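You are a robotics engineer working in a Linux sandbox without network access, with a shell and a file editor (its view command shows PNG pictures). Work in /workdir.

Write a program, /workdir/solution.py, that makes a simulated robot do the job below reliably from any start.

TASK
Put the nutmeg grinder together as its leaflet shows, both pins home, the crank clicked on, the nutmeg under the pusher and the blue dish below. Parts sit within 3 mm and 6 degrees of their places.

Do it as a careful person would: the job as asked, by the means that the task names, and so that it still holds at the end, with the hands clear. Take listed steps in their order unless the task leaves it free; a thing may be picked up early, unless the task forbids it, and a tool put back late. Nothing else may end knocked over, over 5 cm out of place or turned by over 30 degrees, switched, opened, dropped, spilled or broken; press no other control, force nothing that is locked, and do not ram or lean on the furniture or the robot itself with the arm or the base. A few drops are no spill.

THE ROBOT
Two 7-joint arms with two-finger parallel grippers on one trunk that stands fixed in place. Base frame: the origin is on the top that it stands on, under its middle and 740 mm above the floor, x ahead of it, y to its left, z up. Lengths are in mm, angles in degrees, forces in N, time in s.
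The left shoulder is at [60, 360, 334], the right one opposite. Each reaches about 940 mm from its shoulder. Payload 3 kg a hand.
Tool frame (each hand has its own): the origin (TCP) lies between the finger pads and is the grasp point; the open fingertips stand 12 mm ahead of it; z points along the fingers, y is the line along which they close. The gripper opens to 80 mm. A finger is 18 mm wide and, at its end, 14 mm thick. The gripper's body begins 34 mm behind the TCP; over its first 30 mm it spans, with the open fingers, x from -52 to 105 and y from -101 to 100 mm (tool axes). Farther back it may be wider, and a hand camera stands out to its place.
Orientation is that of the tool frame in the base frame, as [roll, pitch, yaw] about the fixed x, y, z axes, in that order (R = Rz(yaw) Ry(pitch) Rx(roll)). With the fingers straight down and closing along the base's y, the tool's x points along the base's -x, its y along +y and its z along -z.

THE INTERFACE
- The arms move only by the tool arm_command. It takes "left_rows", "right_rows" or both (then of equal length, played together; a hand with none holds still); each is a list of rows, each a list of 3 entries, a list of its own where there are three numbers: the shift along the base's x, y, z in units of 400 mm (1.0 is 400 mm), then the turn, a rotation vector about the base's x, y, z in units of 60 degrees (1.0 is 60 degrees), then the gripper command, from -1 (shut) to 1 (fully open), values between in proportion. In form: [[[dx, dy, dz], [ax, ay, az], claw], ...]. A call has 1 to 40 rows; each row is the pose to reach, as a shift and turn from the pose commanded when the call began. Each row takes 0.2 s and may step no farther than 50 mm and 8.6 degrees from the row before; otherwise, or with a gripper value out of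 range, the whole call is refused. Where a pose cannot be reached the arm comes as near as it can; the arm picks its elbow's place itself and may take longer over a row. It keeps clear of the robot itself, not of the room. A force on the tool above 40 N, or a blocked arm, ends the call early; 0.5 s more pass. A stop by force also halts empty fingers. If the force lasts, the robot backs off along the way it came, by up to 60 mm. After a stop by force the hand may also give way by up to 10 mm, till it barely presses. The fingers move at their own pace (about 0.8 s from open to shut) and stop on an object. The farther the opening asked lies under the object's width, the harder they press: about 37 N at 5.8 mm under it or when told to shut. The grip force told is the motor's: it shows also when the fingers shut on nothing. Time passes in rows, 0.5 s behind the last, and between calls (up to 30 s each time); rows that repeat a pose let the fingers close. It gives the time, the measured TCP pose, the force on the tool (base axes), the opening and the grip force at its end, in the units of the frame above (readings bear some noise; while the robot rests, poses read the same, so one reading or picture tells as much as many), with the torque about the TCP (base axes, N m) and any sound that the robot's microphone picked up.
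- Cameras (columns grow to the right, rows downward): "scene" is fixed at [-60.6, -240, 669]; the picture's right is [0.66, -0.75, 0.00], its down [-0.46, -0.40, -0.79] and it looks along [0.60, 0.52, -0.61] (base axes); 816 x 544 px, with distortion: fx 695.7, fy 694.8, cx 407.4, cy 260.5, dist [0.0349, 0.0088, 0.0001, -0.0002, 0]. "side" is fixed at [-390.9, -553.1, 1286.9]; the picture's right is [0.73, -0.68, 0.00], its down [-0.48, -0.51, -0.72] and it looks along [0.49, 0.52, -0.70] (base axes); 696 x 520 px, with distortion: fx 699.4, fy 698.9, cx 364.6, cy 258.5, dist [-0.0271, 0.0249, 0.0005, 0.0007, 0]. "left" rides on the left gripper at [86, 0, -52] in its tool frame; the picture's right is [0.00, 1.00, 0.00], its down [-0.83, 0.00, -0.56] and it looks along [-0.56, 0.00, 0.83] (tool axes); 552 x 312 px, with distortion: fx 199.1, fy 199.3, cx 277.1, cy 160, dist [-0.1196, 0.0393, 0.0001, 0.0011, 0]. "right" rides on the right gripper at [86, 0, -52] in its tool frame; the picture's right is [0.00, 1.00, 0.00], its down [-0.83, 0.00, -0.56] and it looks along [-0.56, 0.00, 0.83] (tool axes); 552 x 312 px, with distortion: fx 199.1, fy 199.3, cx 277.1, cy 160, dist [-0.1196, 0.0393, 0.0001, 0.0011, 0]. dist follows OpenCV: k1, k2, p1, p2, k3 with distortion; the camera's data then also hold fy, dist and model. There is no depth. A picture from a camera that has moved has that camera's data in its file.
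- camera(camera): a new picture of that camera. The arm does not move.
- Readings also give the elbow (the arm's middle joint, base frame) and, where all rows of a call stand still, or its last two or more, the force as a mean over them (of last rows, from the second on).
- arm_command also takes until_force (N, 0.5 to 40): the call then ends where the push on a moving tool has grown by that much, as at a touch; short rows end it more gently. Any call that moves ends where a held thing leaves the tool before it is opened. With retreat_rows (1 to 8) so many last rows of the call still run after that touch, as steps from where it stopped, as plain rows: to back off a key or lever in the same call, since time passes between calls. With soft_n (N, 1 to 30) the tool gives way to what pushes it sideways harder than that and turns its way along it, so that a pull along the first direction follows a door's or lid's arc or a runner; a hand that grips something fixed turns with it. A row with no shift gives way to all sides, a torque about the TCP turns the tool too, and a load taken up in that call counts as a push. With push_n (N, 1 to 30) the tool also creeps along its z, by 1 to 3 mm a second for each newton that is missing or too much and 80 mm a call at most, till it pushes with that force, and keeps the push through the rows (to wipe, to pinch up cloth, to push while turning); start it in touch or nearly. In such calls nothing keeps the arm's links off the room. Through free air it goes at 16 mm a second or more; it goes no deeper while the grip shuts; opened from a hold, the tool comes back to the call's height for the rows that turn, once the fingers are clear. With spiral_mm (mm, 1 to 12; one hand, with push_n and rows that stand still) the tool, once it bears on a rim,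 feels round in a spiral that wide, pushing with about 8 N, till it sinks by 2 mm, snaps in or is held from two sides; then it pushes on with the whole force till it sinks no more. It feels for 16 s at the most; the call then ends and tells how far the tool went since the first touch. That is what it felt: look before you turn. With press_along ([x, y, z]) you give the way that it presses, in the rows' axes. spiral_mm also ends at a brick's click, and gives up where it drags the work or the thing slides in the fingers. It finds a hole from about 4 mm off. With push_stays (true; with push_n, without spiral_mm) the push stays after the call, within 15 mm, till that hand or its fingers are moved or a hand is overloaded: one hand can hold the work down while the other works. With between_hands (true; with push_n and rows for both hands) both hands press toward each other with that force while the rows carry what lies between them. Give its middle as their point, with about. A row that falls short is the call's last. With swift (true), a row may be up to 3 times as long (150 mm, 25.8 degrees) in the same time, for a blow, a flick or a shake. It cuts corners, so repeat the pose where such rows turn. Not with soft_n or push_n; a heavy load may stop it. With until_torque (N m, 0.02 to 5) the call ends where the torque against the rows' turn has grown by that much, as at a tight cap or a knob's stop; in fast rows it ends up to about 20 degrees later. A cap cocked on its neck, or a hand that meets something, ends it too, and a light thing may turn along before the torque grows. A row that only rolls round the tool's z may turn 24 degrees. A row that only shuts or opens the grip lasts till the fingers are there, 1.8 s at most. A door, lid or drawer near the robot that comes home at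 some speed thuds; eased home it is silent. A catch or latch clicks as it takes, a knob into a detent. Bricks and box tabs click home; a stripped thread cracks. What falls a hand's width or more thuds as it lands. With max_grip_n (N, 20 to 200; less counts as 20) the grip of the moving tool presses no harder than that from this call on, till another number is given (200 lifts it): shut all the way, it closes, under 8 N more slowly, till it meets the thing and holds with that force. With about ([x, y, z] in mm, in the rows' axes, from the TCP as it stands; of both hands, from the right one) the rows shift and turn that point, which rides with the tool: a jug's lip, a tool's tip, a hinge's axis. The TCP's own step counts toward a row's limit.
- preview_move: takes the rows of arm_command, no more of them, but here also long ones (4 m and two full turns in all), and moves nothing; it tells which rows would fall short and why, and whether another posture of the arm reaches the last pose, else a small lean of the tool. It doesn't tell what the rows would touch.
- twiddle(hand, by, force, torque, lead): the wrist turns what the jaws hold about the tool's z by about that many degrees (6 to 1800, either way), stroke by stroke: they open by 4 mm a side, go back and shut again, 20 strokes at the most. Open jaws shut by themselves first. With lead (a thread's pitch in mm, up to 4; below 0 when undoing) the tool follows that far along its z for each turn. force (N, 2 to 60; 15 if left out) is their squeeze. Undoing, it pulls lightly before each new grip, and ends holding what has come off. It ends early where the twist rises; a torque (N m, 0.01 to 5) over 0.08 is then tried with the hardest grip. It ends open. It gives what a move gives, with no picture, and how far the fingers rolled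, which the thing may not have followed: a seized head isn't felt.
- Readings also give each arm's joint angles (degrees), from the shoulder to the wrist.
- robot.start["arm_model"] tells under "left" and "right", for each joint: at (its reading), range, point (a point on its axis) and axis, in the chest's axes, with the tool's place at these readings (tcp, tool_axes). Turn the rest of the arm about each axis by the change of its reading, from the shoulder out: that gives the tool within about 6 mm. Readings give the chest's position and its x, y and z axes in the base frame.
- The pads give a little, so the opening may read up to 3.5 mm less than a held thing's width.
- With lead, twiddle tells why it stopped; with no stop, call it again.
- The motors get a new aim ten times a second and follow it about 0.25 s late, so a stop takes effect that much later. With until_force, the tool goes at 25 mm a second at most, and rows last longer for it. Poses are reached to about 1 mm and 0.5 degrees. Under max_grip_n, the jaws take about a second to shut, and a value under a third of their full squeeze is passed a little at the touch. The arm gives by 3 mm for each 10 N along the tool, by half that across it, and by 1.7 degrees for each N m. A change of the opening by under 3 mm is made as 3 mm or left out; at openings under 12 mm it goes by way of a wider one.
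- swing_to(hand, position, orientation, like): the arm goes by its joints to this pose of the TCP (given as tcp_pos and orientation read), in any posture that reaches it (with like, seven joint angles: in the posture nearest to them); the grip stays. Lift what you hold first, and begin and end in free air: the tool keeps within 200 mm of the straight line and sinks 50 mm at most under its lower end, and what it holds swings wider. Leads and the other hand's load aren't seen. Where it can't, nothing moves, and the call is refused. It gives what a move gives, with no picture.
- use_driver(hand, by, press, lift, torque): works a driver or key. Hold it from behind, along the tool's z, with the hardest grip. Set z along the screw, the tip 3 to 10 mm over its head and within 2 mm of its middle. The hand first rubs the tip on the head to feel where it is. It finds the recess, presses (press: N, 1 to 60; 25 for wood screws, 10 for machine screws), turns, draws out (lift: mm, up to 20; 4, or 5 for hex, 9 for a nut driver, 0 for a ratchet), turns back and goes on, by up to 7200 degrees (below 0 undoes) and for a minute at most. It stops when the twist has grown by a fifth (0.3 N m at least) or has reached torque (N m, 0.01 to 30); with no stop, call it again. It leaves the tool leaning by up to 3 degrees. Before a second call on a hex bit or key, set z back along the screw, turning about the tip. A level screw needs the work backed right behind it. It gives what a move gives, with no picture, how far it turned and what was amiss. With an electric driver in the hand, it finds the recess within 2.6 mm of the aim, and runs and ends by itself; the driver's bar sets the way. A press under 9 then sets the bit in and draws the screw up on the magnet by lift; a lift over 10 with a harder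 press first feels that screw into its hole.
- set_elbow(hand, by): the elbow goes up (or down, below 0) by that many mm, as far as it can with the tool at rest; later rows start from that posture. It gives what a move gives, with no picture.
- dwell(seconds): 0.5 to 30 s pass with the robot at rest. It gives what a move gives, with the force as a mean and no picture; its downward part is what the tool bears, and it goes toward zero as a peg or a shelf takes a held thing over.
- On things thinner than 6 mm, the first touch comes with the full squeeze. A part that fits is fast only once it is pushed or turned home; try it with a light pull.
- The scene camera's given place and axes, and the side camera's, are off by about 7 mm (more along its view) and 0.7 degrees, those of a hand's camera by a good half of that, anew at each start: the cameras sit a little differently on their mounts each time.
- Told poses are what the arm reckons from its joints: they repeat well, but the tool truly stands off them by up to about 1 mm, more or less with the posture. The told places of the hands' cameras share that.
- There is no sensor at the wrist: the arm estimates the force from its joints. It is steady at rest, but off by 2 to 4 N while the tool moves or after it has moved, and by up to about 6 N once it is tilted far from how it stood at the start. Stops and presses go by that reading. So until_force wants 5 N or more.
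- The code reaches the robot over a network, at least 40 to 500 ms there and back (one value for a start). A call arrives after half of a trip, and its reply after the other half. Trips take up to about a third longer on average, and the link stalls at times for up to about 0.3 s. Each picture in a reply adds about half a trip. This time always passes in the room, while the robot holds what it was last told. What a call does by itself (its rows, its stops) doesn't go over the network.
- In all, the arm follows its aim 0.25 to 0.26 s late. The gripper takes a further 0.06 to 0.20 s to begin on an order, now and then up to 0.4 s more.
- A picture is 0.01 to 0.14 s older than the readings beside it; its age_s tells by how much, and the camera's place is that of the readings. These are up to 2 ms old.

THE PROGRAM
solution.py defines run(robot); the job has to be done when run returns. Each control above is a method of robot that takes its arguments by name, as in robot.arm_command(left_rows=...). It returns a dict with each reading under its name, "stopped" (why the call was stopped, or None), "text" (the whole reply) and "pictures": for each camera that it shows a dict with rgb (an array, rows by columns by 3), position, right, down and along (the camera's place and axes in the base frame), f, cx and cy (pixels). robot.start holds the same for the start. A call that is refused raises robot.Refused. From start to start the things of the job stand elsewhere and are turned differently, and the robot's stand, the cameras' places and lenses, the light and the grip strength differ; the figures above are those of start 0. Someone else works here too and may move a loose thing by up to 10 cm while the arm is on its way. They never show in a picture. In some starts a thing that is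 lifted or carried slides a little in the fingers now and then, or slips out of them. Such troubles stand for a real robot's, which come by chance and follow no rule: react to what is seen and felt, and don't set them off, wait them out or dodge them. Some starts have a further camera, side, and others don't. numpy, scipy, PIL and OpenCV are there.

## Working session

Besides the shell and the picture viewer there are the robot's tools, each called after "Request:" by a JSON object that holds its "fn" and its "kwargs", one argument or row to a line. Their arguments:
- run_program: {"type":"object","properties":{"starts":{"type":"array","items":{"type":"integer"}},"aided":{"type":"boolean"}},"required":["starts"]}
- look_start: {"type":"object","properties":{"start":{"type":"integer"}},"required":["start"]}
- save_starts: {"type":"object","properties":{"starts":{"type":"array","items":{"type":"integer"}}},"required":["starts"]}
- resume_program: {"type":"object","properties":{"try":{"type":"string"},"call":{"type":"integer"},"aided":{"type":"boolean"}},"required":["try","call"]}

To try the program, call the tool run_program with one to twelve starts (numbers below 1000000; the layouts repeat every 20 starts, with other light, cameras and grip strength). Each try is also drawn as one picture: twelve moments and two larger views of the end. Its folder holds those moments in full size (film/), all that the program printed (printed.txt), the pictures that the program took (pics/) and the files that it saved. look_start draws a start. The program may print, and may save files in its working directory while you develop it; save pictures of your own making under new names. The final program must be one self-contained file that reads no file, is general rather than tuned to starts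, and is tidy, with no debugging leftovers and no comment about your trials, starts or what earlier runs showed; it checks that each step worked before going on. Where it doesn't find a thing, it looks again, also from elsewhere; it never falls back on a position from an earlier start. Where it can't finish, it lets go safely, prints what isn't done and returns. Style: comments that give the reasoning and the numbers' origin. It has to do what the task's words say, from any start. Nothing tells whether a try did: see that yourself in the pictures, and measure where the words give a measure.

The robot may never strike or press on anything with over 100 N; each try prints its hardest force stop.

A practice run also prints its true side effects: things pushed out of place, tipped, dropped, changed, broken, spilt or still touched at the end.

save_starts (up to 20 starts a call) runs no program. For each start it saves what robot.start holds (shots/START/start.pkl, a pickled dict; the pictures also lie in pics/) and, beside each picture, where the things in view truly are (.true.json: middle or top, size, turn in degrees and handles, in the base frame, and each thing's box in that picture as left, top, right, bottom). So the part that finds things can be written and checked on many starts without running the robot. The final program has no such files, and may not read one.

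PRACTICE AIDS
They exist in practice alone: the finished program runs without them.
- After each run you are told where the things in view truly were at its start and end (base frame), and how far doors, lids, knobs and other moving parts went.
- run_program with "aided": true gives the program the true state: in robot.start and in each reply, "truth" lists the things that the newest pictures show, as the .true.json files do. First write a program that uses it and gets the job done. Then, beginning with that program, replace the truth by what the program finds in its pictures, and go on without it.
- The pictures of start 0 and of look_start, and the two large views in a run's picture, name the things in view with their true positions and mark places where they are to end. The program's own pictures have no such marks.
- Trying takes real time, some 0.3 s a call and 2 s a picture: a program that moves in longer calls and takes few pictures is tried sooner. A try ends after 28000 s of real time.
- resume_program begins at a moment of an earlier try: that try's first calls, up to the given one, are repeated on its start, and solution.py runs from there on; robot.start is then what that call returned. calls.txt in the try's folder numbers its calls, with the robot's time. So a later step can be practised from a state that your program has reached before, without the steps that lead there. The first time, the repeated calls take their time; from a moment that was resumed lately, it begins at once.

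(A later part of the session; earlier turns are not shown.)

```bash
cd /workdir; ls; wc -l src/*.py; cat src/a_geom.py src/b_parts.py
```

```text
bak
dev
pics
runs
shots
solution.py
src
start0
   101 src/a_geom.py
   142 src/b_parts.py
    84 src/c_kin.py
    78 src/d_space.py
   217 src/e_vision.py
   215 src/f_find.py
   294 src/g_arm.py
   384 src/h_plan.py
   688 src/i_job.py
  2203 total
"""Assembles the nutmeg grinder as its leaflet shows."""
from collections import namedtuple
from contextlib import suppress
from functools import lru_cache

import cv2
import numpy as np
from numpy.linalg import inv
from scipy.spatial.transform import Rotation

# ---------------------------------------------------------------------------
# Poses: 4x4 matrices, in mm and degrees
# ---------------------------------------------------------------------------


def unit(v):
    v = np.asarray(v, float)
    return v / (np.linalg.norm(v, axis=-1, keepdims=True) + 1e-12)


def pose(p=(0, 0, 0), R=None):
    T = np.eye(4)
    T[:3, 3] = p
    if R is not None:
        T[:3, :3] = R
    return T


def twist(v):
    """The pose of a shift (first three numbers) and a rotation vector (last three)."""
    return pose(v[:3], Rotation.from_rotvec(np.array(v[3:], float), degrees=True).as_matrix())


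def untwist(T):
    return np.r_[T[:3, 3], Rotation.from_matrix(T[:3, :3]).as_rotvec(degrees=True)]


def turn(axis, angle):
    """Turns about the x, y or z axis (0, 1, 2); an array of angles gives a stack of poses."""
    a = np.radians(angle)
    T = np.zeros(np.shape(a) + (4, 4)) + np.eye(4)
    i, j = (axis + 1) % 3, (axis + 2) % 3
    T[..., i, i] = T[..., j, j] = np.cos(a)
    T[..., j, i], T[..., i, j] = np.sin(a), -np.sin(a)
    return T


def RX(a):
    return turn(0, a)


def RY(a):
    return turn(1, a)


def RZ(a):
    return turn(2, a)


def TR(x, y, z):
    return pose((x, y, z))


def apply(T, P):
    return np.asarray(P) @ T[:3, :3].T + T[:3, 3]


def shifted(T, v):
    return pose(v) @ T


def yaw_of(T):
    return np.degrees(np.arctan2(T[1, 0], T[0, 0]))


def angle_about(axis, u, v):
    """The angle (radians) from u to v about an axis that is square to both."""
    return np.arctan2((np.cross(u, v) * axis).sum(-1), (u * v).sum(-1))


def wrap(a, period=360):
    return (a + period / 2) % period - period / 2


def gap(A, B):
    """How far apart two poses are, in mm and in degrees."""
    d = untwist(inv(A) @ B)
    return np.linalg.norm(d[:3]), np.linalg.norm(d[3:])


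def line(A, B, step=20.0, angle=5.0):
    """Poses on the straight way from A (left out) to B."""
    mm, deg = gap(A, B)
    n = max(1, int(np.ceil(max(mm / step, deg / angle))))
    spin = untwist(inv(A) @ B) * [0, 0, 0, 1, 1, 1]
    return [shifted(A @ twist(spin * k / n), (B[:3, 3] - A[:3, 3]) * k / n) for k in range(1, n + 1)]


EYE4 = np.eye(4)
UP = np.array([0, 0, 1.0])
DOWN = RY(180)      # the tool with its fingers down, closing along y, the camera on the -x side


# ---------------------------------------------------------------------------
# The parts. Sizes were measured in close-up pictures; they are those of the edges as a camera sees
# them, which bevels draw in by some tenths of a mm.
# ---------------------------------------------------------------------------


class Shape:
    """A thing's surface (what it hides), its edges (what is seen of it) and its bulk (what may be hit)."""

    def __init__(self):
        self.tri = np.zeros((0, 3, 3))
        self.edges = np.zeros((0, 13))      # point, direction, the two faces' normals, whether it is sharp
        self.solids = []                    # pose, half sizes, whether it is round about its z

    def loft(self, rings, T=EYE4):
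        """Joins rings of points by faces. The rings run up the outside and down the inside."""
        G = np.array([apply(T, ring) for ring in rings])
        H = np.roll(G, -1, 1)
        N = unit(np.cross(H[1:] - G[:-1], G[1:] - H[:-1]))
        tri = np.concatenate([np.stack([G[:-1], H[:-1], H[1:]], 2), np.stack([G[:-1], H[1:], G[1:]], 2)])
        tri = tri.reshape(-1, 3, 3)
        area = np.linalg.norm(np.cross(tri[:, 1] - tri[:, 0], tri[:, 2] - tri[:, 0]), axis=1)
        self.tri = np.vstack([self.tri, tri[area > 1e-6]])
        for i in range(len(G) - 1):
            for j in range(G.shape[1]):
                self.edge(G[i, j], G[i + 1, j], N[i, j], N[i, j - 1])
                if i:
                    self.edge(G[i, j], H[i, j], N[i - 1, j], N[i, j])
        return self

    def edge(self, a, b, n1, n2, sharp=False):
        length = np.linalg.norm(b - a)
        if length > 0.3:
            n = max(1, int(round(length / 2.5)))
            points = a + (np.arange(n)[:, None] + 0.5) / n * (b - a)
            rest = np.r_[(b - a) / length, n1, n2, sharp or n1 @ n2 < 0.8]
            self.edges = np.vstack([self.edges, np.c_[points, np.tile(rest, (n, 1))]])

    def turned(self, profile, T=EYE4, sides=32):
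        a = np.arange(sides) * 2 * np.pi / sides
        return self.loft([np.c_[r * np.cos(a), r * np.sin(a), z + 0 * a] for r, z in profile], T)

    def square(self, profile, T=EYE4):
        return self.loft([[[r, r, z], [-r, r, z], [-r, -r, z], [r, -r, z]] for r, z in profile], T)

    def block(self, low, high, T=EYE4):
        middle, half = (np.array(high) + low) / 2, (np.array(high) - low) / 2
        return self.square([(0, -1), (1, -1), (1, 1), (0, 1)], T @ pose(middle, np.diag(half)))

    def plate(self, x, y, z, corner):
        a = np.radians(np.arange(24) % 6 * 18 + np.arange(24) // 6 * 90)
        mid = np.radians(45 + np.arange(24) // 6 * 90)
        rim = np.c_[np.sign(np.cos(mid)) * (x - corner) + corner * np.cos(a),
                    np.sign(np.sin(mid)) * (y - corner) + corner * np.sin(a)]
        return self.loft([np.c_[rim * k, h + 0 * a] for k, h in ((0, 0), (1, 0), (1, z), (0, z))])

    def ball(self, r, T):
        return self.turned([(r * np.sin(a), -r * np.cos(a)) for a in np.linspace(0, np.pi, 11)], T, 20)

    def hole(self, r, T):
        """The rim of a hole in a flat face."""
        sides = max(12, int(r * 2.4))
        a = np.arange(sides + 1) * 2 * np.pi / sides
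        P = apply(T, np.c_[np.cos(a), np.sin(a), 0 * a] * r / np.cos(np.pi / sides))
        for i in range(sides):
            self.edge(P[i], P[i + 1], T[:3, 2], T[:3, 2], True)
        return self

    def cross_holes(self, x, half, z):
        return self.hole(3.35, TR(x, half, z) @ RX(-90)).hole(3.35, TR(x, -half, z) @ RX(90))

    def bulk(self, half, T, is_round=False):
        self.solids.append((T, np.array(half, float), is_round))
        return self


SOCKET_X, RECESS_X = -34.0, 32.0        # along the base, from its middle
AXLE_Z = 52.8                           # the drum's axis over the housing's foot


def make_shapes():
    """Standing parts have their origin under their middle; pin, drum and crank have their axis along z."""
    s = {name: Shape() for name in ("base", "column", "housing", "pin", "drum", "crank", "chute", "nutmeg",
                                    "pusher", "dish", "rest", "leaflet")}
    (s["base"].plate(74.8, 51.7, 15.4, 10)
     .square([(21.85, 14), (21.85, 38.4), (15.6, 38.4), (15.6, 14)], TR(SOCKET_X, 0, 0))
     .cross_holes(SOCKET_X, 21.85, 28.8).hole(23.6, TR(RECESS_X, 0, 15.5))
     .bulk((75, 52, 8), TR(0, 0, 8)).bulk((22, 22, 12), TR(SOCKET_X, 0, 27)))
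    (s["column"].square([(0, 0), (13.7, 0), (14.9, 1.3), (14.9, 78.5), (13.7, 79.8), (0, 79.8)])
     .cross_holes(0, 14.9, 13).cross_holes(0, 14.9, 67).bulk((15, 15, 40), TR(0, 0, 40)))
    axle = TR(0, 0, AXLE_Z) @ RY(90)
    (s["housing"].square([(0, 0), (21.9, 0), (21.9, 26), (0, 26)]).cross_holes(0, 21.9, 10.5)
     .square([(22.6, 68), (22.6, 92.4), (18.6, 92.4), (18.6, 81), (0, 81)])
     .turned([(0, -28.8), (28.1, -28.8), (28.1, 24.8), (23.5, 24.8), (23.5, -25), (0, -25)], axle, 48)
     .hole(8.2, axle @ TR(0, 0, -28.8) @ RY(180))
     .bulk((22.6, 22.6, 46.5), TR(0, 0, 46.5)).bulk((28.2, 28.2, 27), axle @ TR(0, 0, -2), True))
    # The pin's origin lies in its head's inner face.
    (s["pin"].square([(0, -22), (7.4, -22), (9, -20.4), (9, -1.6), (7.4, 0), (0, 0)])
     .turned([(3, 0), (3, 45.5), (1.3, 49), (0, 49)], sides=16)
     .bulk((9, 9, 11), TR(0, 0, -11)).bulk((3, 3, 24.5), TR(0, 0, 24.5), True))
    # The drum's origin lies in its rim's outer face.
    (s["drum"].turned([(0, 60), (20.1, 60), (20.1, 0), (25.25, 0), (25.25, 5.7), (22.7, 5.7), (22.7, 64.4),
                       (0, 64.4)], sides=48).turned([(7.5, 64.4), (7.5, 86.2), (6.2, 87.7), (0, 87.7)], sides=20)
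     .bulk((25.4, 25.4, 3), TR(0, 0, 3), True).bulk((23, 23, 32.5), TR(0, 0, 32.5), True)
     .bulk((7.5, 7.5, 12), TR(0, 0, 76), True))
    # The crank's origin lies in its hub's closed end; its arm runs along x.
    (s["crank"].turned([(0, 0), (14, 0), (14, 22), (8.1, 22), (8.1, 5), (0, 5)])
     .block((10, -7.6, 0), (62.8, 7.6, 4.6)).ball(13.8, TR(55.5, 0, -14))
     .bulk((14, 14, 11), TR(0, 0, 11), True).bulk((27, 8, 2.5), TR(36, 0, 2.5))
     .bulk((14, 14, 13), TR(56, 0, -13), True))
    (s["chute"].square([(14.5, 0), (17.9, 0), (17.9, 41.3), (14.5, 41.3), (14.5, 0)])
     .bulk((18, 18, 21), TR(0, 0, 21)))
    s["nutmeg"].ball(10.9, TR(0, 0, 11)).bulk((11, 11, 11), TR(0, 0, 11), True)
    (s["pusher"].square([(0, 0), (13.75, 0), (13.75, 36.3), (0, 36.3)])
     .turned([(7.7, 36), (7.7, 41), (11.45, 44.2), (11.45, 55.7), (7, 59.9), (0, 59.9)], sides=24)
     .bulk((14, 14, 19), TR(0, 0, 19)).bulk((12, 12, 12), TR(0, 0, 48), True))
    (s["dish"].turned([(0, 0), (20.7, 0), (28.1, 23.4), (26.1, 23.4), (18.7, 2), (0, 2)], sides=48)
     .bulk((28, 28, 12), TR(0, 0, 12), True))
    # The rest is a board with a hole to hang it by, two forks for the pins and two rails for the drum.
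    (s["rest"].plate(124.8, 54.8, 9.6, 10).hole(6, TR(-100, 28, 9.7)).bulk((125, 55, 5), TR(0, 0, 5))
     .bulk((35, 6, 10.5), TR(-40, 5, 10.5)).bulk((25, 18, 10.5), TR(68, 0, 10.5)))
    # The leaflet's origin lies under the middle of its foot edge. It leans back by 30 degrees, and the wall
    # stands behind its prop.
    (s["leaflet"].block((-210, 0, 0), (210, 2, 300), TR(0, 0, 5) @ RX(-30))
     .bulk((212, 60, 158), RX(-30) @ TR(0, 57, 153)).bulk((900, 100, 900), TR(0, 295, 0)))
    s["pin1"] = s["pin2"] = s["pin"]
    return s


SHAPES = make_shapes()


def finger_shape(width):
    """What the fingers may hide in their hand's picture, in the tool frame, drawn a little too large."""
    shape = Shape()
    for side in (1, -1):
        shape.loft([[[x, side * (width / 2 + y), z] for x, y in ((h, b), (-h, b), (-h, a), (h, a))][::side]
                    for h, a, b, z in ((0, 12, 12, -45), (14, 1, 30, -45), (11.5, -1, 17, -10), (11, -1, 15, 14),
                                       (0, 7, 7, 14))])
    return shape
```

```bash
cd /workdir; cat src/c_kin.py src/d_space.py src/g_arm.py
```

```text
# ---------------------------------------------------------------------------
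# Arm kinematics
# ---------------------------------------------------------------------------

# Link lengths as robot.start["arm_model"] gives them: shoulder to elbow, the elbow's offset, elbow to
# wrist, the wrist's offset, and from there to the TCP.
UPPER, CRANKED, FORE, WRIST, TOOL = 316.0, 82.5, 384.0, 88.0, 207.0
JOINT_ROOM = 2.0        # degrees that every planned pose keeps from the joints' ends
LINK_A, LINK_B = np.hypot(UPPER, CRANKED), np.hypot(FORE, CRANKED)


class Chain:
    """One arm's joints. Poses are planned with joint 3 at zero, which is the posture with the elbow on top."""

    def __init__(self, start, hand):
        model = start["arm_model"][hand]
        self.shoulder = np.array(start["chest position"]) + model["point"][0]
        self.limits = np.array(model["range"], float)
        # The two arms are mirror images: their rolling joints count the opposite way.
        self.sign = float(np.sign(model["axis"][0][2]))

    def frames(self, q):
        """Frames of elbow, wrist (before and after its bend) and tool for a stack of joint readings."""
        q = np.asarray(q, float)
        s = self.sign
        elbow = (pose(self.shoulder) @ RZ(s * q[..., 0]) @ RY(q[..., 1]) @ RZ(s * q[..., 2])
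                 @ TR(CRANKED, 0, UPPER))
        fore = elbow @ RY(q[..., 3]) @ TR(-CRANKED, 0, FORE) @ RZ(s * q[..., 4])
        wrist = fore @ RY(q[..., 5])
        tool = wrist @ TR(-WRIST, 0, TOOL) @ RZ(s * q[..., 6])
        return elbow, fore, wrist, tool

    def solve(self, T, swivel=0):
        """Joint readings for a stack of tool poses, and the degrees left to the nearest joint's end. `swivel`
        turns the elbow aside, about the line from shoulder to wrist.

        Joint 7 is swept: each value fixes the wrist point, and so the forearm. Where the wrist's
        bending axis stands square to that forearm, the chain closes."""
        T = np.asarray(T, float).reshape(-1, 4, 4)
        sweep = np.linspace(*self.limits[6], 42)
        miss = self._close(T[:, None], sweep[None], swivel)[1]
        i, j = np.nonzero(miss[:, :-1] * miss[:, 1:] <= 0)
        q7 = sweep[j] + (sweep[1] - sweep[0]) * miss[i, j] / (miss[i, j] - miss[i, j + 1] + 1e-12)
        q = self._close(T[i], q7, swivel)[0]
        # The elbow is straight at 27 degrees (its two offsets), which ends the reach before its limit does.
        room = np.minimum(np.minimum(q - self.limits[:, 0], self.limits[:, 1] - q).min(1), q[:, 3] - 35)
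        if not swivel:      # by rows alone, the arm would not roll its forearm over and bend its wrist backward
            room = np.minimum.reduce([room, 125 - np.abs(q[:, 4]), q[:, 5] - 5])
        room = np.nan_to_num(room, nan=-99.0)
        rank = np.minimum(room - JOINT_ROOM * bool(swivel), 0) * 100 - np.abs(q[:, 4])
        best, left = np.zeros((len(T), 7)), np.full(len(T), -99.0)
        order = np.argsort(np.nan_to_num(rank, nan=-1e9))
        best[i[order]], left[i[order]] = q[order], room[order]
        return best, left

    def _close(self, T, q7, swivel):
        a = np.radians(self.sign * q7)[..., None]
        z = T[..., :3, 2] + 0 * a
        x = T[..., :3, 0] * np.cos(a) - T[..., :3, 1] * np.sin(a)
        y = T[..., :3, 1] * np.cos(a) + T[..., :3, 0] * np.sin(a)
        w = T[..., :3, 3] - TOOL * z + WRIST * x - self.shoulder
        d = np.linalg.norm(w, axis=-1)
        with np.errstate(invalid="ignore"):
            lift = np.arccos((d * d + LINK_A ** 2 - LINK_B ** 2) / (2 * d * LINK_A))
            bend = np.arccos((d * d - LINK_A ** 2 - LINK_B ** 2) / (2 * LINK_A * LINK_B))
        q1, q3 = np.arctan2(w[..., 1], w[..., 0]), 0 * d
        q2 = np.arccos(w[..., 2] / d) - lift - np.arctan2(CRANKED, UPPER)
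        q4 = bend + np.arctan2(CRANKED, UPPER) + np.arctan2(CRANKED, FORE)
        upper, fore = (np.stack([np.sin(b) * np.cos(q1), np.sin(b) * np.sin(q1), np.cos(b)], -1) for b in (q2, q2 + q4))
        side = np.stack([-np.sin(q1), np.cos(q1), 0 * q1], -1)
        if swivel:
            axis, b = unit(w), np.radians(swivel)
            upper, fore, side = (v + np.cross(axis, v * np.sin(b) + np.cross(axis, v) * (1 - np.cos(b))) for v in (upper, fore, side))
            # The upper arm may count as leaning forward or back; the way that needs less of joint 1 is taken.
            ahead = np.where(upper[..., :1] < 0, -1, 1)
            level = unit(np.cross(UP, upper)) * ahead
            q1, q2 = np.arctan2(-level[..., 0], level[..., 1]), ahead[..., 0] * np.arccos(upper[..., 2])
            q3 = angle_about(upper, level, side)
        s = self.sign
        q = np.degrees(np.stack([s * q1, q2, s * q3, q4, s * angle_about(fore, side, y), angle_about(y, fore, z), 0 * d], -1))
        q[..., 6] = q7
        return q, (fore * y).sum(-1)


# ---------------------------------------------------------------------------
# Clearance: the moving arm is a set of balls, what it may hit a set of blocks and cylinders
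# ---------------------------------------------------------------------------


def skin(low, high, step, margin):
    """Balls of radius `margin` all over a block's surface."""
    axes = [np.linspace(a, b, int(np.ceil(abs(b - a) / step)) + 1) for a, b in zip(low, high)]
    P = np.stack(np.meshgrid(*axes), -1).reshape(-1, 3)
    P = P[(np.isclose(P, low) | np.isclose(P, high)).any(1)]
    return np.c_[P, np.full(len(P), margin)]


def rod(a, b, radius, n):
    return np.c_[np.linspace(a, b, n), np.full(n, radius)]


def placed(T, balls):
    """Balls as they lie at each pose of a stack."""
    out = np.empty(T.shape[:-2] + balls.T.shape, np.float32)
    out[..., :3, :], out[..., 3, :] = T[..., :3, :3] @ balls.T[:3] + T[..., :3, 3:], balls.T[3]
    return np.swapaxes(out, -1, -2)


# The gripper's body narrows toward the fingers; the camera stands out on its +x side and a plug on its
# -x side. Each keeps 4 mm of air.
HAND = np.vstack([skin((-22, -101, -60), (22, 101, -34), 13, 4), rod((0, -78, -78), (0, 78, -78), 37, 9),
                  skin((-52, -16, -100), (-30, 16, -44), 14, 4),
                  skin((64, -21, -72), (105, 21, -34), 14, 4), rod((30, 0, -95), (70, 0, -65), 16, 4),
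                  rod((0, 0, -120), (0, 0, -150), 52, 2), rod((30, 30, -135), (-30, 30, -135), 50, 3),
                  rod((30, -30, -135), (-30, -30, -135), 50, 3)])
WRIST_LINK = np.vstack([rod((-WRIST, 0, 50), (-WRIST, 0, -35), 58, 3), rod((-WRIST, 0, 0), (0, 0, 0), 62, 3)])
FOREARM = np.vstack([rod((0, 0, -270), (0, 0, 0), 68, 6), rod((0, -65, -90), (0, -65, 0), 55, 3),
                     rod((0, 65, -90), (0, 65, 0), 55, 3)])
ELBOW = np.vstack([rod((0, -50, 0), (0, 50, 0), 72, 3), rod((-CRANKED, 0, -150), (-CRANKED, 0, -60), 70, 2)])
SHOULDER = np.vstack([rod((0, -55, 0), (0, 55, 0), 68, 3), rod((0, 0, 60), (0, 0, 110), 68, 2)])


@lru_cache(maxsize=200)
def finger_balls(width):
    """Fingers are 18 mm wide and 14 mm thick at the tip, and thicker toward the body."""
    half = np.vstack([skin((-9, width / 2, -8), (9, width / 2 + 14, 12), 7, 1),
                      skin((-10, width / 2 + 4, -34), (10, width / 2 + 24, -18), 10, 1.5)])
    return np.vstack([half, half * [1, -1, 1, 1]])


def load_balls(name, T):
    """A carried part, T being its pose in the tool frame."""
    return np.vstack([placed(T @ S, skin(-half, half, 14, 1)) for S, half, _ in SHAPES[name].solids])


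def solids_of(places, but=()):
    return [(T @ S, half, is_round) for name, T in places.items() if name not in but
            for S, half, is_round in SHAPES[name].solids]


def distance(balls, solids, far=40.0, table=True):
    """The least distance (`far` at most) from each set of balls in a stack to the solids and the table."""
    balls = np.ascontiguousarray(np.swapaxes(balls, 1, 2))
    P, radius = balls[:, :3], balls[:, 3:]
    low, high = (P - radius).min(2), (P + radius).max(2)
    least = np.minimum(low[:, 2], far) if table else np.full(len(balls), float(far))
    if solids:
        T, half = (np.array([solid[k] for solid in solids], np.float32) for k in (0, 1))
        extent = (np.abs(T[:, :3, :3]) @ half[..., None])[..., 0] + far
        near = ((low[:, None] < T[:, :3, 3] + extent) & (high[:, None] > T[:, :3, 3] - extent)).all(2)
        for k in np.nonzero(near.any(0))[0]:
            i = near[:, k]
            x, y, z = np.abs(T[k, :3, :3].T @ (P[i] - T[k, :3, 3:])).swapaxes(0, 1)
            if solids[k][2]:
                x, y = np.sqrt(x * x + y * y), 0 * y
            x, y, z = x - half[k, 0], y - half[k, 1], z - half[k, 2]
            inside = np.minimum(np.maximum(np.maximum(x, y), z), 0)
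            outside = np.sqrt(np.maximum(x, 0) ** 2 + np.maximum(y, 0) ** 2 + np.maximum(z, 0) ** 2)
            least[i] = np.minimum(least[i], (outside + inside - radius[i, 0]).min(1))
    return least.astype(float)


# ---------------------------------------------------------------------------
# Moving an arm
# ---------------------------------------------------------------------------


SLIDE = 20.0    # mm that a part may slide before it leaves the fingers: the length of their pads


class Trouble(Exception):
    """A step did not work; the text says what was seen or felt."""


class Arm:
    def __init__(self, job, hand, parking):
        self.job, self.robot, self.hand = job, job.robot, hand
        self.chain = Chain(self.robot.start, hand)
        self.mount = Mount()
        self.opening = 80.0                 # what the fingers were last told
        self.load, self.grip = None, None   # the part in the hand, and its pose in the tool frame
        self.taken, self.held_width = None, 0.0     # that pose and the opening when it was gripped
        self.source = None                  # where it lay before
        self.marks, self.slid = None, False     # its edges in the last picture, and whether they have ever moved
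        self.daring = 0.0                   # how much of the margins a plan may use up
        self.swivels = (0,)                 # how far aside a plan may turn the elbow to take a part
        self.swivel = 0                     # how far aside it is now
        self.parking, self.parked = parking, self.chain.solve(parking)[0][0]
        self.other = None
        self.barred = []                    # poses that looked reachable, but are not

    def read(self, what):
        return np.array(self.job.reply[self.hand + "_" + what], float)

    @property
    def T(self):
        return pose(self.read("tcp_pos"), Rotation.from_euler("xyz", self.read("orientation"), degrees=True).as_matrix())

    @property
    def width(self):
        return float(self.read("width"))

    def force(self):
        key = "mean force" if self.hand + "_mean force" in self.job.reply else "ft_force"
        return self.read(key)

    def as_rows(self, poses):
        """Rows through poses. They count from the pose as it reads, so a steady sag drops out."""
        now = self.T
        return {self.hand + "_rows": [[((T[:3, 3] - now[:3, 3]) / 400).tolist(), (untwist(T @ inv(now))[3:] / 60).tolist(),
                                       self.opening / 40 - 1] for T in poses]}

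    def rows(self, poses, opening=None, **options):
        self.opening = self.opening if opening is None else float(np.clip(opening, 0, 80))
        return self.job.call("arm_command", **self.as_rows(poses), **options)

    def step(self, shift):
        """Rows for a small shift. Under load they must count from the pose as commanded, not as it reads."""
        return {self.hand + "_rows": [[(np.asarray(shift) / 400).tolist(), [0, 0, 0], self.opening / 40 - 1]] * 3}

    def check_load(self):
        if self.load and (self.width < self.held_width - 6 or "left the tool" in str(self.job.reply["stopped"])):
            name, self.load = self.load, None
            self.job.places[name] = self.T @ self.grip
            self.job.lost.add(name)
            raise Trouble(f"the {name} slipped out of the fingers")

    def load_balls(self):
        """The part in the hand. One that has slid may hang lower."""
        if self.load:
            lower = inv(self.T) @ shifted(self.T @ self.grip, -UP * SLIDE)
            return np.vstack([load_balls(self.load, T) for T in [self.grip] + [lower] * self.slid])
        return None

    def follow(self, poses, opening=None):
        """Runs through poses in free air, and makes sure that it got there."""
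        while poses:
            now = self.T
            # The arm shares a turn of the hand out among its joints, so its elbow is seen to every 70 degrees.
            n = next((k for k, T in enumerate(poses[:38]) if k and gap(now, T)[1] > 70), min(len(poses), 38))
            piece, poses = poses[:n], poses[n:]
            reply = self.rows(line(now, piece[0], 45, 8) + piece[1:], opening)
            self.check_load()
            if reply["stopped"] or gap(self.T, piece[-1])[0] > 8:
                self.barred.append((poses or piece)[-1])
                raise Trouble(f"the {self.hand} arm did not get where it was sent ({reply['stopped'] or 'out of reach'})")
            self.tidy_elbow()

    def move(self, T, step=20.0, opening=None):
        self.follow(line(self.T, T, step), opening)

    def settle(self, T):
        """Takes out what a move left of its error."""
        for _ in range(2):
            mm, degrees = gap(self.T, T)
            if mm > 0.25 or degrees > 0.15:
                self.rows(line(self.T, T, 5) + [T])

    def fingers(self, opening, **options):
        self.rows([self.T] * 2, opening, **options)
        for _ in range(4):
            before = self.width
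            self.rows([self.T])
            if abs(self.width - before) < 0.3:
                break

    def push(self, way, length, force, step=1.5):
        """Goes up to `length` along `way` till the push has grown by `force`; tells whether it touched."""
        now = self.T
        reply = self.rows(line(now, shifted(now, way * length), max(step, length / 38)), until_force=force)
        self.check_load()
        return bool(reply["stopped"])

    def reach_in(self, T):
        """Feels its way along the fingers to T; tells whether it got there. In some postures the force reading
        jumps while the arm moves, so only a second stop at the same place counts."""
        left = (T - self.T)[:3, 3] @ T[:3, 2]
        while left > 4 and self.push(T[:3, 2], left - 3, 12, 4):
            before, left = left, (T - self.T)[:3, 3] @ T[:3, 2]
            dbg("   stop", round(left, 1), self.force().round(1))
            if before - left < 1.5:
                return False
        self.settle(T)
        return True

    def tidy_elbow(self):
        """The arm lets its elbow drift aside; the plans, and the room to the wall, count on it on top."""
        q, room = self.chain.solve(self.T)
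        if not self.swivel and room[0] > 0 and np.linalg.norm(self.chain.frames(q[0])[0][:3, 3] - self.read("elbow")) > 35:
            self.job.call("set_elbow", hand=self.hand, by=100)

    def reaches(self, T):
        """Asks the robot, which keeps a wider berth of itself in places, whether a pose can be had."""
        self.other.park()
        first, last = self.chain.solve([self.T, T])[0]
        way = list(self.chain.frames(np.linspace(first, last, 8)[1:-1])[3]) + [T]
        if "no clear posture" in self.job.call("preview_move", **self.as_rows(way))["text"]:
            self.barred.append(T)
            dbg("  barred", self.hand, fmt(T))
            return False
        return True

    def look(self):
        reply = self.job.call("camera", camera=self.hand)
        dbg_look(self, reply)
        load = [(SHAPES[self.load], self.T @ self.grip)] if self.load else []
        return View(reply["pictures"][self.hand], self.mount, self.T, self.width, load)

    def links(self, q):
        elbow, fore, wrist, _ = self.chain.frames(q)
        shoulder = elbow @ TR(-CRANKED, 0, -UPPER) @ RZ(-self.chain.sign * q[..., 2])
        return np.concatenate([placed(shoulder, SHOULDER), placed(elbow, ELBOW), placed(fore, FOREARM),
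                               placed(wrist, WRIST_LINK)], -2)

    def pedestals(self):
        """Both arms' fixed feet and the camera mast between them, as they measure in the pictures, with the
        berth that the robot keeps of them."""
        feet = [(pose(arm.chain.shoulder * [1, 1, 0] + [0, 0, z]), np.array([r, r, h]), True)
                for arm, radius in ((self, 78), (self.other, 87)) for r, z, h in ((90, 30, 30), (radius, 200, 200))]
        between = (self.chain.shoulder + self.other.chain.shoulder) / 2
        return feet + [(pose(between), np.array([60, 60, 600]), True)]

    def as_solids(self, q=None):
        """This arm as something that the other may hit."""
        q = self.read("joint angles") if q is None else q
        tool = self.chain.frames(q)[3]
        balls = [(pose(b[:3]), np.full(3, b[3]), True) for b in self.links(q)]
        return balls + [(tool @ TR(0, 0, -80), np.array([32, 104, 46]), False),
                        (tool @ TR(70, 0, -65), np.array([38, 22, 32]), False),
                        (tool @ TR(0, 0, -11), np.array([11, 60, 23]), False),
                        (tool @ TR(0, 0, -140), np.array([75, 75, 30]), True)]

    def hand_clearance(self, tool, width, solids, extra=None, far=40.0, fingers=1.0):
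        """Air (mm, beyond the margins) between the hand at each pose and the solids. That at the fingers
        counts `fingers` times."""
        hand = HAND if extra is None else np.vstack([HAND, extra])
        return np.minimum(distance(placed(tool, hand), solids + self.pedestals(), far),
                          fingers * distance(placed(tool, finger_balls(width)), solids, far / fingers))

    def clearance(self, q, width, solids, extra=None, far=40.0, fingers=1.0):
        """The same for the whole arm in each posture."""
        return np.minimum(self.hand_clearance(self.chain.frames(q)[3], width, solids, extra, far, fingers),
                          distance(self.links(q), solids, far))

    def can_be_at(self, T, load=True):
        """Whether the arm reaches a pose, and touches nothing there (with its load, if that counts)."""
        q, room = self.chain.solve(T)
        solids = solids_of(self.job.places, but=[self.load]) + self.other.as_solids()
        return room[0] > 0 and self.clearance(q, self.width, solids, self.load_balls() if load else None)[0] > -3

    def way_to(self, T, opening=None, swivel=0):
        """Postures that lead to T and keep clear of all that is known, straight in the joints if that will do."""
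        solids = solids_of(self.job.places, but=[self.load]) + self.other.as_solids()
        width = self.width if self.load or opening is None else max(self.width, opening)
        load = self.load_balls()
        (first,), (room,) = self.chain.solve(self.T)
        if self.swivel or room < -10:
            first = self.read("joint angles")
        (last,), (room,) = self.chain.solve(T, swivel)
        ends = self.clearance(np.array([first, last]), width, solids, load)

        def postures(way):
            return np.vstack([np.linspace(a, b, int(np.abs(b - a).max() / 2.5) + 2)[1:] for a, b in zip(way, way[1:])])

        def is_clear(q, air):
            # Near its ends, a way needs no more air than they have themselves.
            P = self.chain.frames(np.vstack([first, q]))[3][:, :3, 3]
            wanted = np.minimum.reduce([np.full(len(q), air),
                                        ends[0] - 1 + air / 100 * np.linalg.norm(P[1:] - P[0], axis=1),
                                        ends[1] - 1 + air / 100 * np.linalg.norm(P[1:] - P[-1], axis=1)])
            return all((self.clearance(q[k::4], width, solids, load, air + 1) >= wanted[k::4]).all()
                       for k in (2, 0, 1, 3) if len(q) > k)

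        for air, tries in ((15, 30), (8, 120), (3, 300), (1, 0)) if room > 0 and ends[1] > -3 else ():
            for q in map(postures, self.ways(first, last, swivel, tries)):
                if is_clear(q, air):
                    dbg("   way", self.hand, air, len(q)) if air < 15 else None
                    return q
        dbg("   no way", self.hand, round(room, 1), ends.round(1), first.round(), last.round(), self.read("joint angles").round())
        return None

    def go(self, way, T, opening=None, swivel=0):
        """Goes through postures to T. Rows leave the posture to the arm, so to and from an odd one it goes by its
        joints, 15 degrees at a time."""
        poses = list(self.chain.frames(way)[3][:-1]) + [T]
        if not (swivel or self.swivel):
            return self.follow(thinned(self.T, poses, 25 if self.load else 40), opening)
        self.swivel = swivel or self.swivel
        self.rows([self.T], opening)
        for q, S in list(zip(way, poses))[::-6][::-1]:
            reply = self.job.call("swing_to", hand=self.hand, position=S[:3, 3].tolist(), like=q.tolist(),
                                  orientation=Rotation.from_matrix(S[:3, :3]).as_euler("xyz", degrees=True).tolist())
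            dbg("   swing", q.round(), (self.read("joint angles") - q).round(), np.round(gap(self.T, S), 1), reply["time"])
            self.check_load()
            if reply["stopped"] or np.abs(self.read("joint angles") - q)[3:].max() > 25:
                raise Trouble(f"the {self.hand} arm did not get into its posture")
        self.swivel = swivel

    def travel(self, T, opening=None, swivel=0):
        way = self.way_to(T, opening, swivel)
        if way is None:
            self.barred.append(T)
            raise Trouble(f"the {self.hand} arm finds no clear way")
        self.go(way, T, opening, swivel)

    def look_from(self, poses):
        """A list with one picture, from the first of the poses that can be got to; or an empty one."""
        self.other.park()
        for T in poses:
            way = self.way_to(T, 80) if self.can_be_at(T) else None
            if way is not None:
                self.go(way, T, None if self.load else 80)
                return [self.look()]
        return []

    def come_over(self, T):
        """Brings the load to a pose or, if there is room, so far above it that a slide on the way does no harm."""
        self.other.park()
        high = shifted(T, UP * SLIDE)
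        self.travel(high if self.can_be_at(high) else T)

    def park(self):
        if gap(self.T, self.parking)[0] > 20:
            self.travel(self.parking)

    def ways(self, first, last, swivel, tries):
        """Ways in the joints: the straight one, then over the top, then by random postures; short ones first."""
        def exits(q, swivel):
            T = self.chain.frames(q)[3]
            poses = [shifted(T @ TR(0, 0, -back), UP * up) for up in ((15, 30, 45, 90) if swivel else (50, 110, 180))
                     for back in (0, 50)]
            found, room = self.chain.solve(poses, swivel)
            lifts = [[]] + [[p] for p, r in zip(found, room) if r > JOINT_ROOM and np.abs(p - q).max() < 60]
            # From a corner close to its foot, the arm may first have to swing round that as it is.
            return lifts + [way + [[q, *way][-1] + a * np.eye(7)[0]] for way in lifts for a in (50, 75, -50) if swivel]

        yield from sorted(([first] + a + b[::-1] + [last] for a in exits(first, self.swivel) for b in exits(last, swivel)),
                          key=lambda way: np.abs(np.diff(way, axis=0)[:, :6]).max(1).sum() + len(way))
        dice = np.random.default_rng(tries)
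        for k in range(tries):
            # Leaning the upper arm back and opening the elbow lifts the hand and hardly tilts it.
            spread, lift = np.array([1, 1, 0, 1, 1, 1, 2]) * (4 + 25 * k / tries), np.array([0, -12, 0, 0, 0, 12, 0])
            vias = [first + (last - first) * t + dice.normal(size=7) * spread + lift for t in np.sort(dice.random(1 + k % 2))]
            yield [first, *np.clip(vias, self.chain.limits[:, 0] + JOINT_ROOM, self.chain.limits[:, 1] - JOINT_ROOM), last]


def thinned(start, poses, step):
    """As few of the poses as keep each row within `step` mm and 7 degrees."""
    kept = [start]
    for before, T in zip([start] + poses, poses):
        mm, degrees = gap(kept[-1], T)
        if (mm > step or degrees > 7) and before is not kept[-1]:
            kept += line(kept[-1], before, step, 7)
    return kept[1:] + line(kept[-1], poses[-1], step, 7)
```

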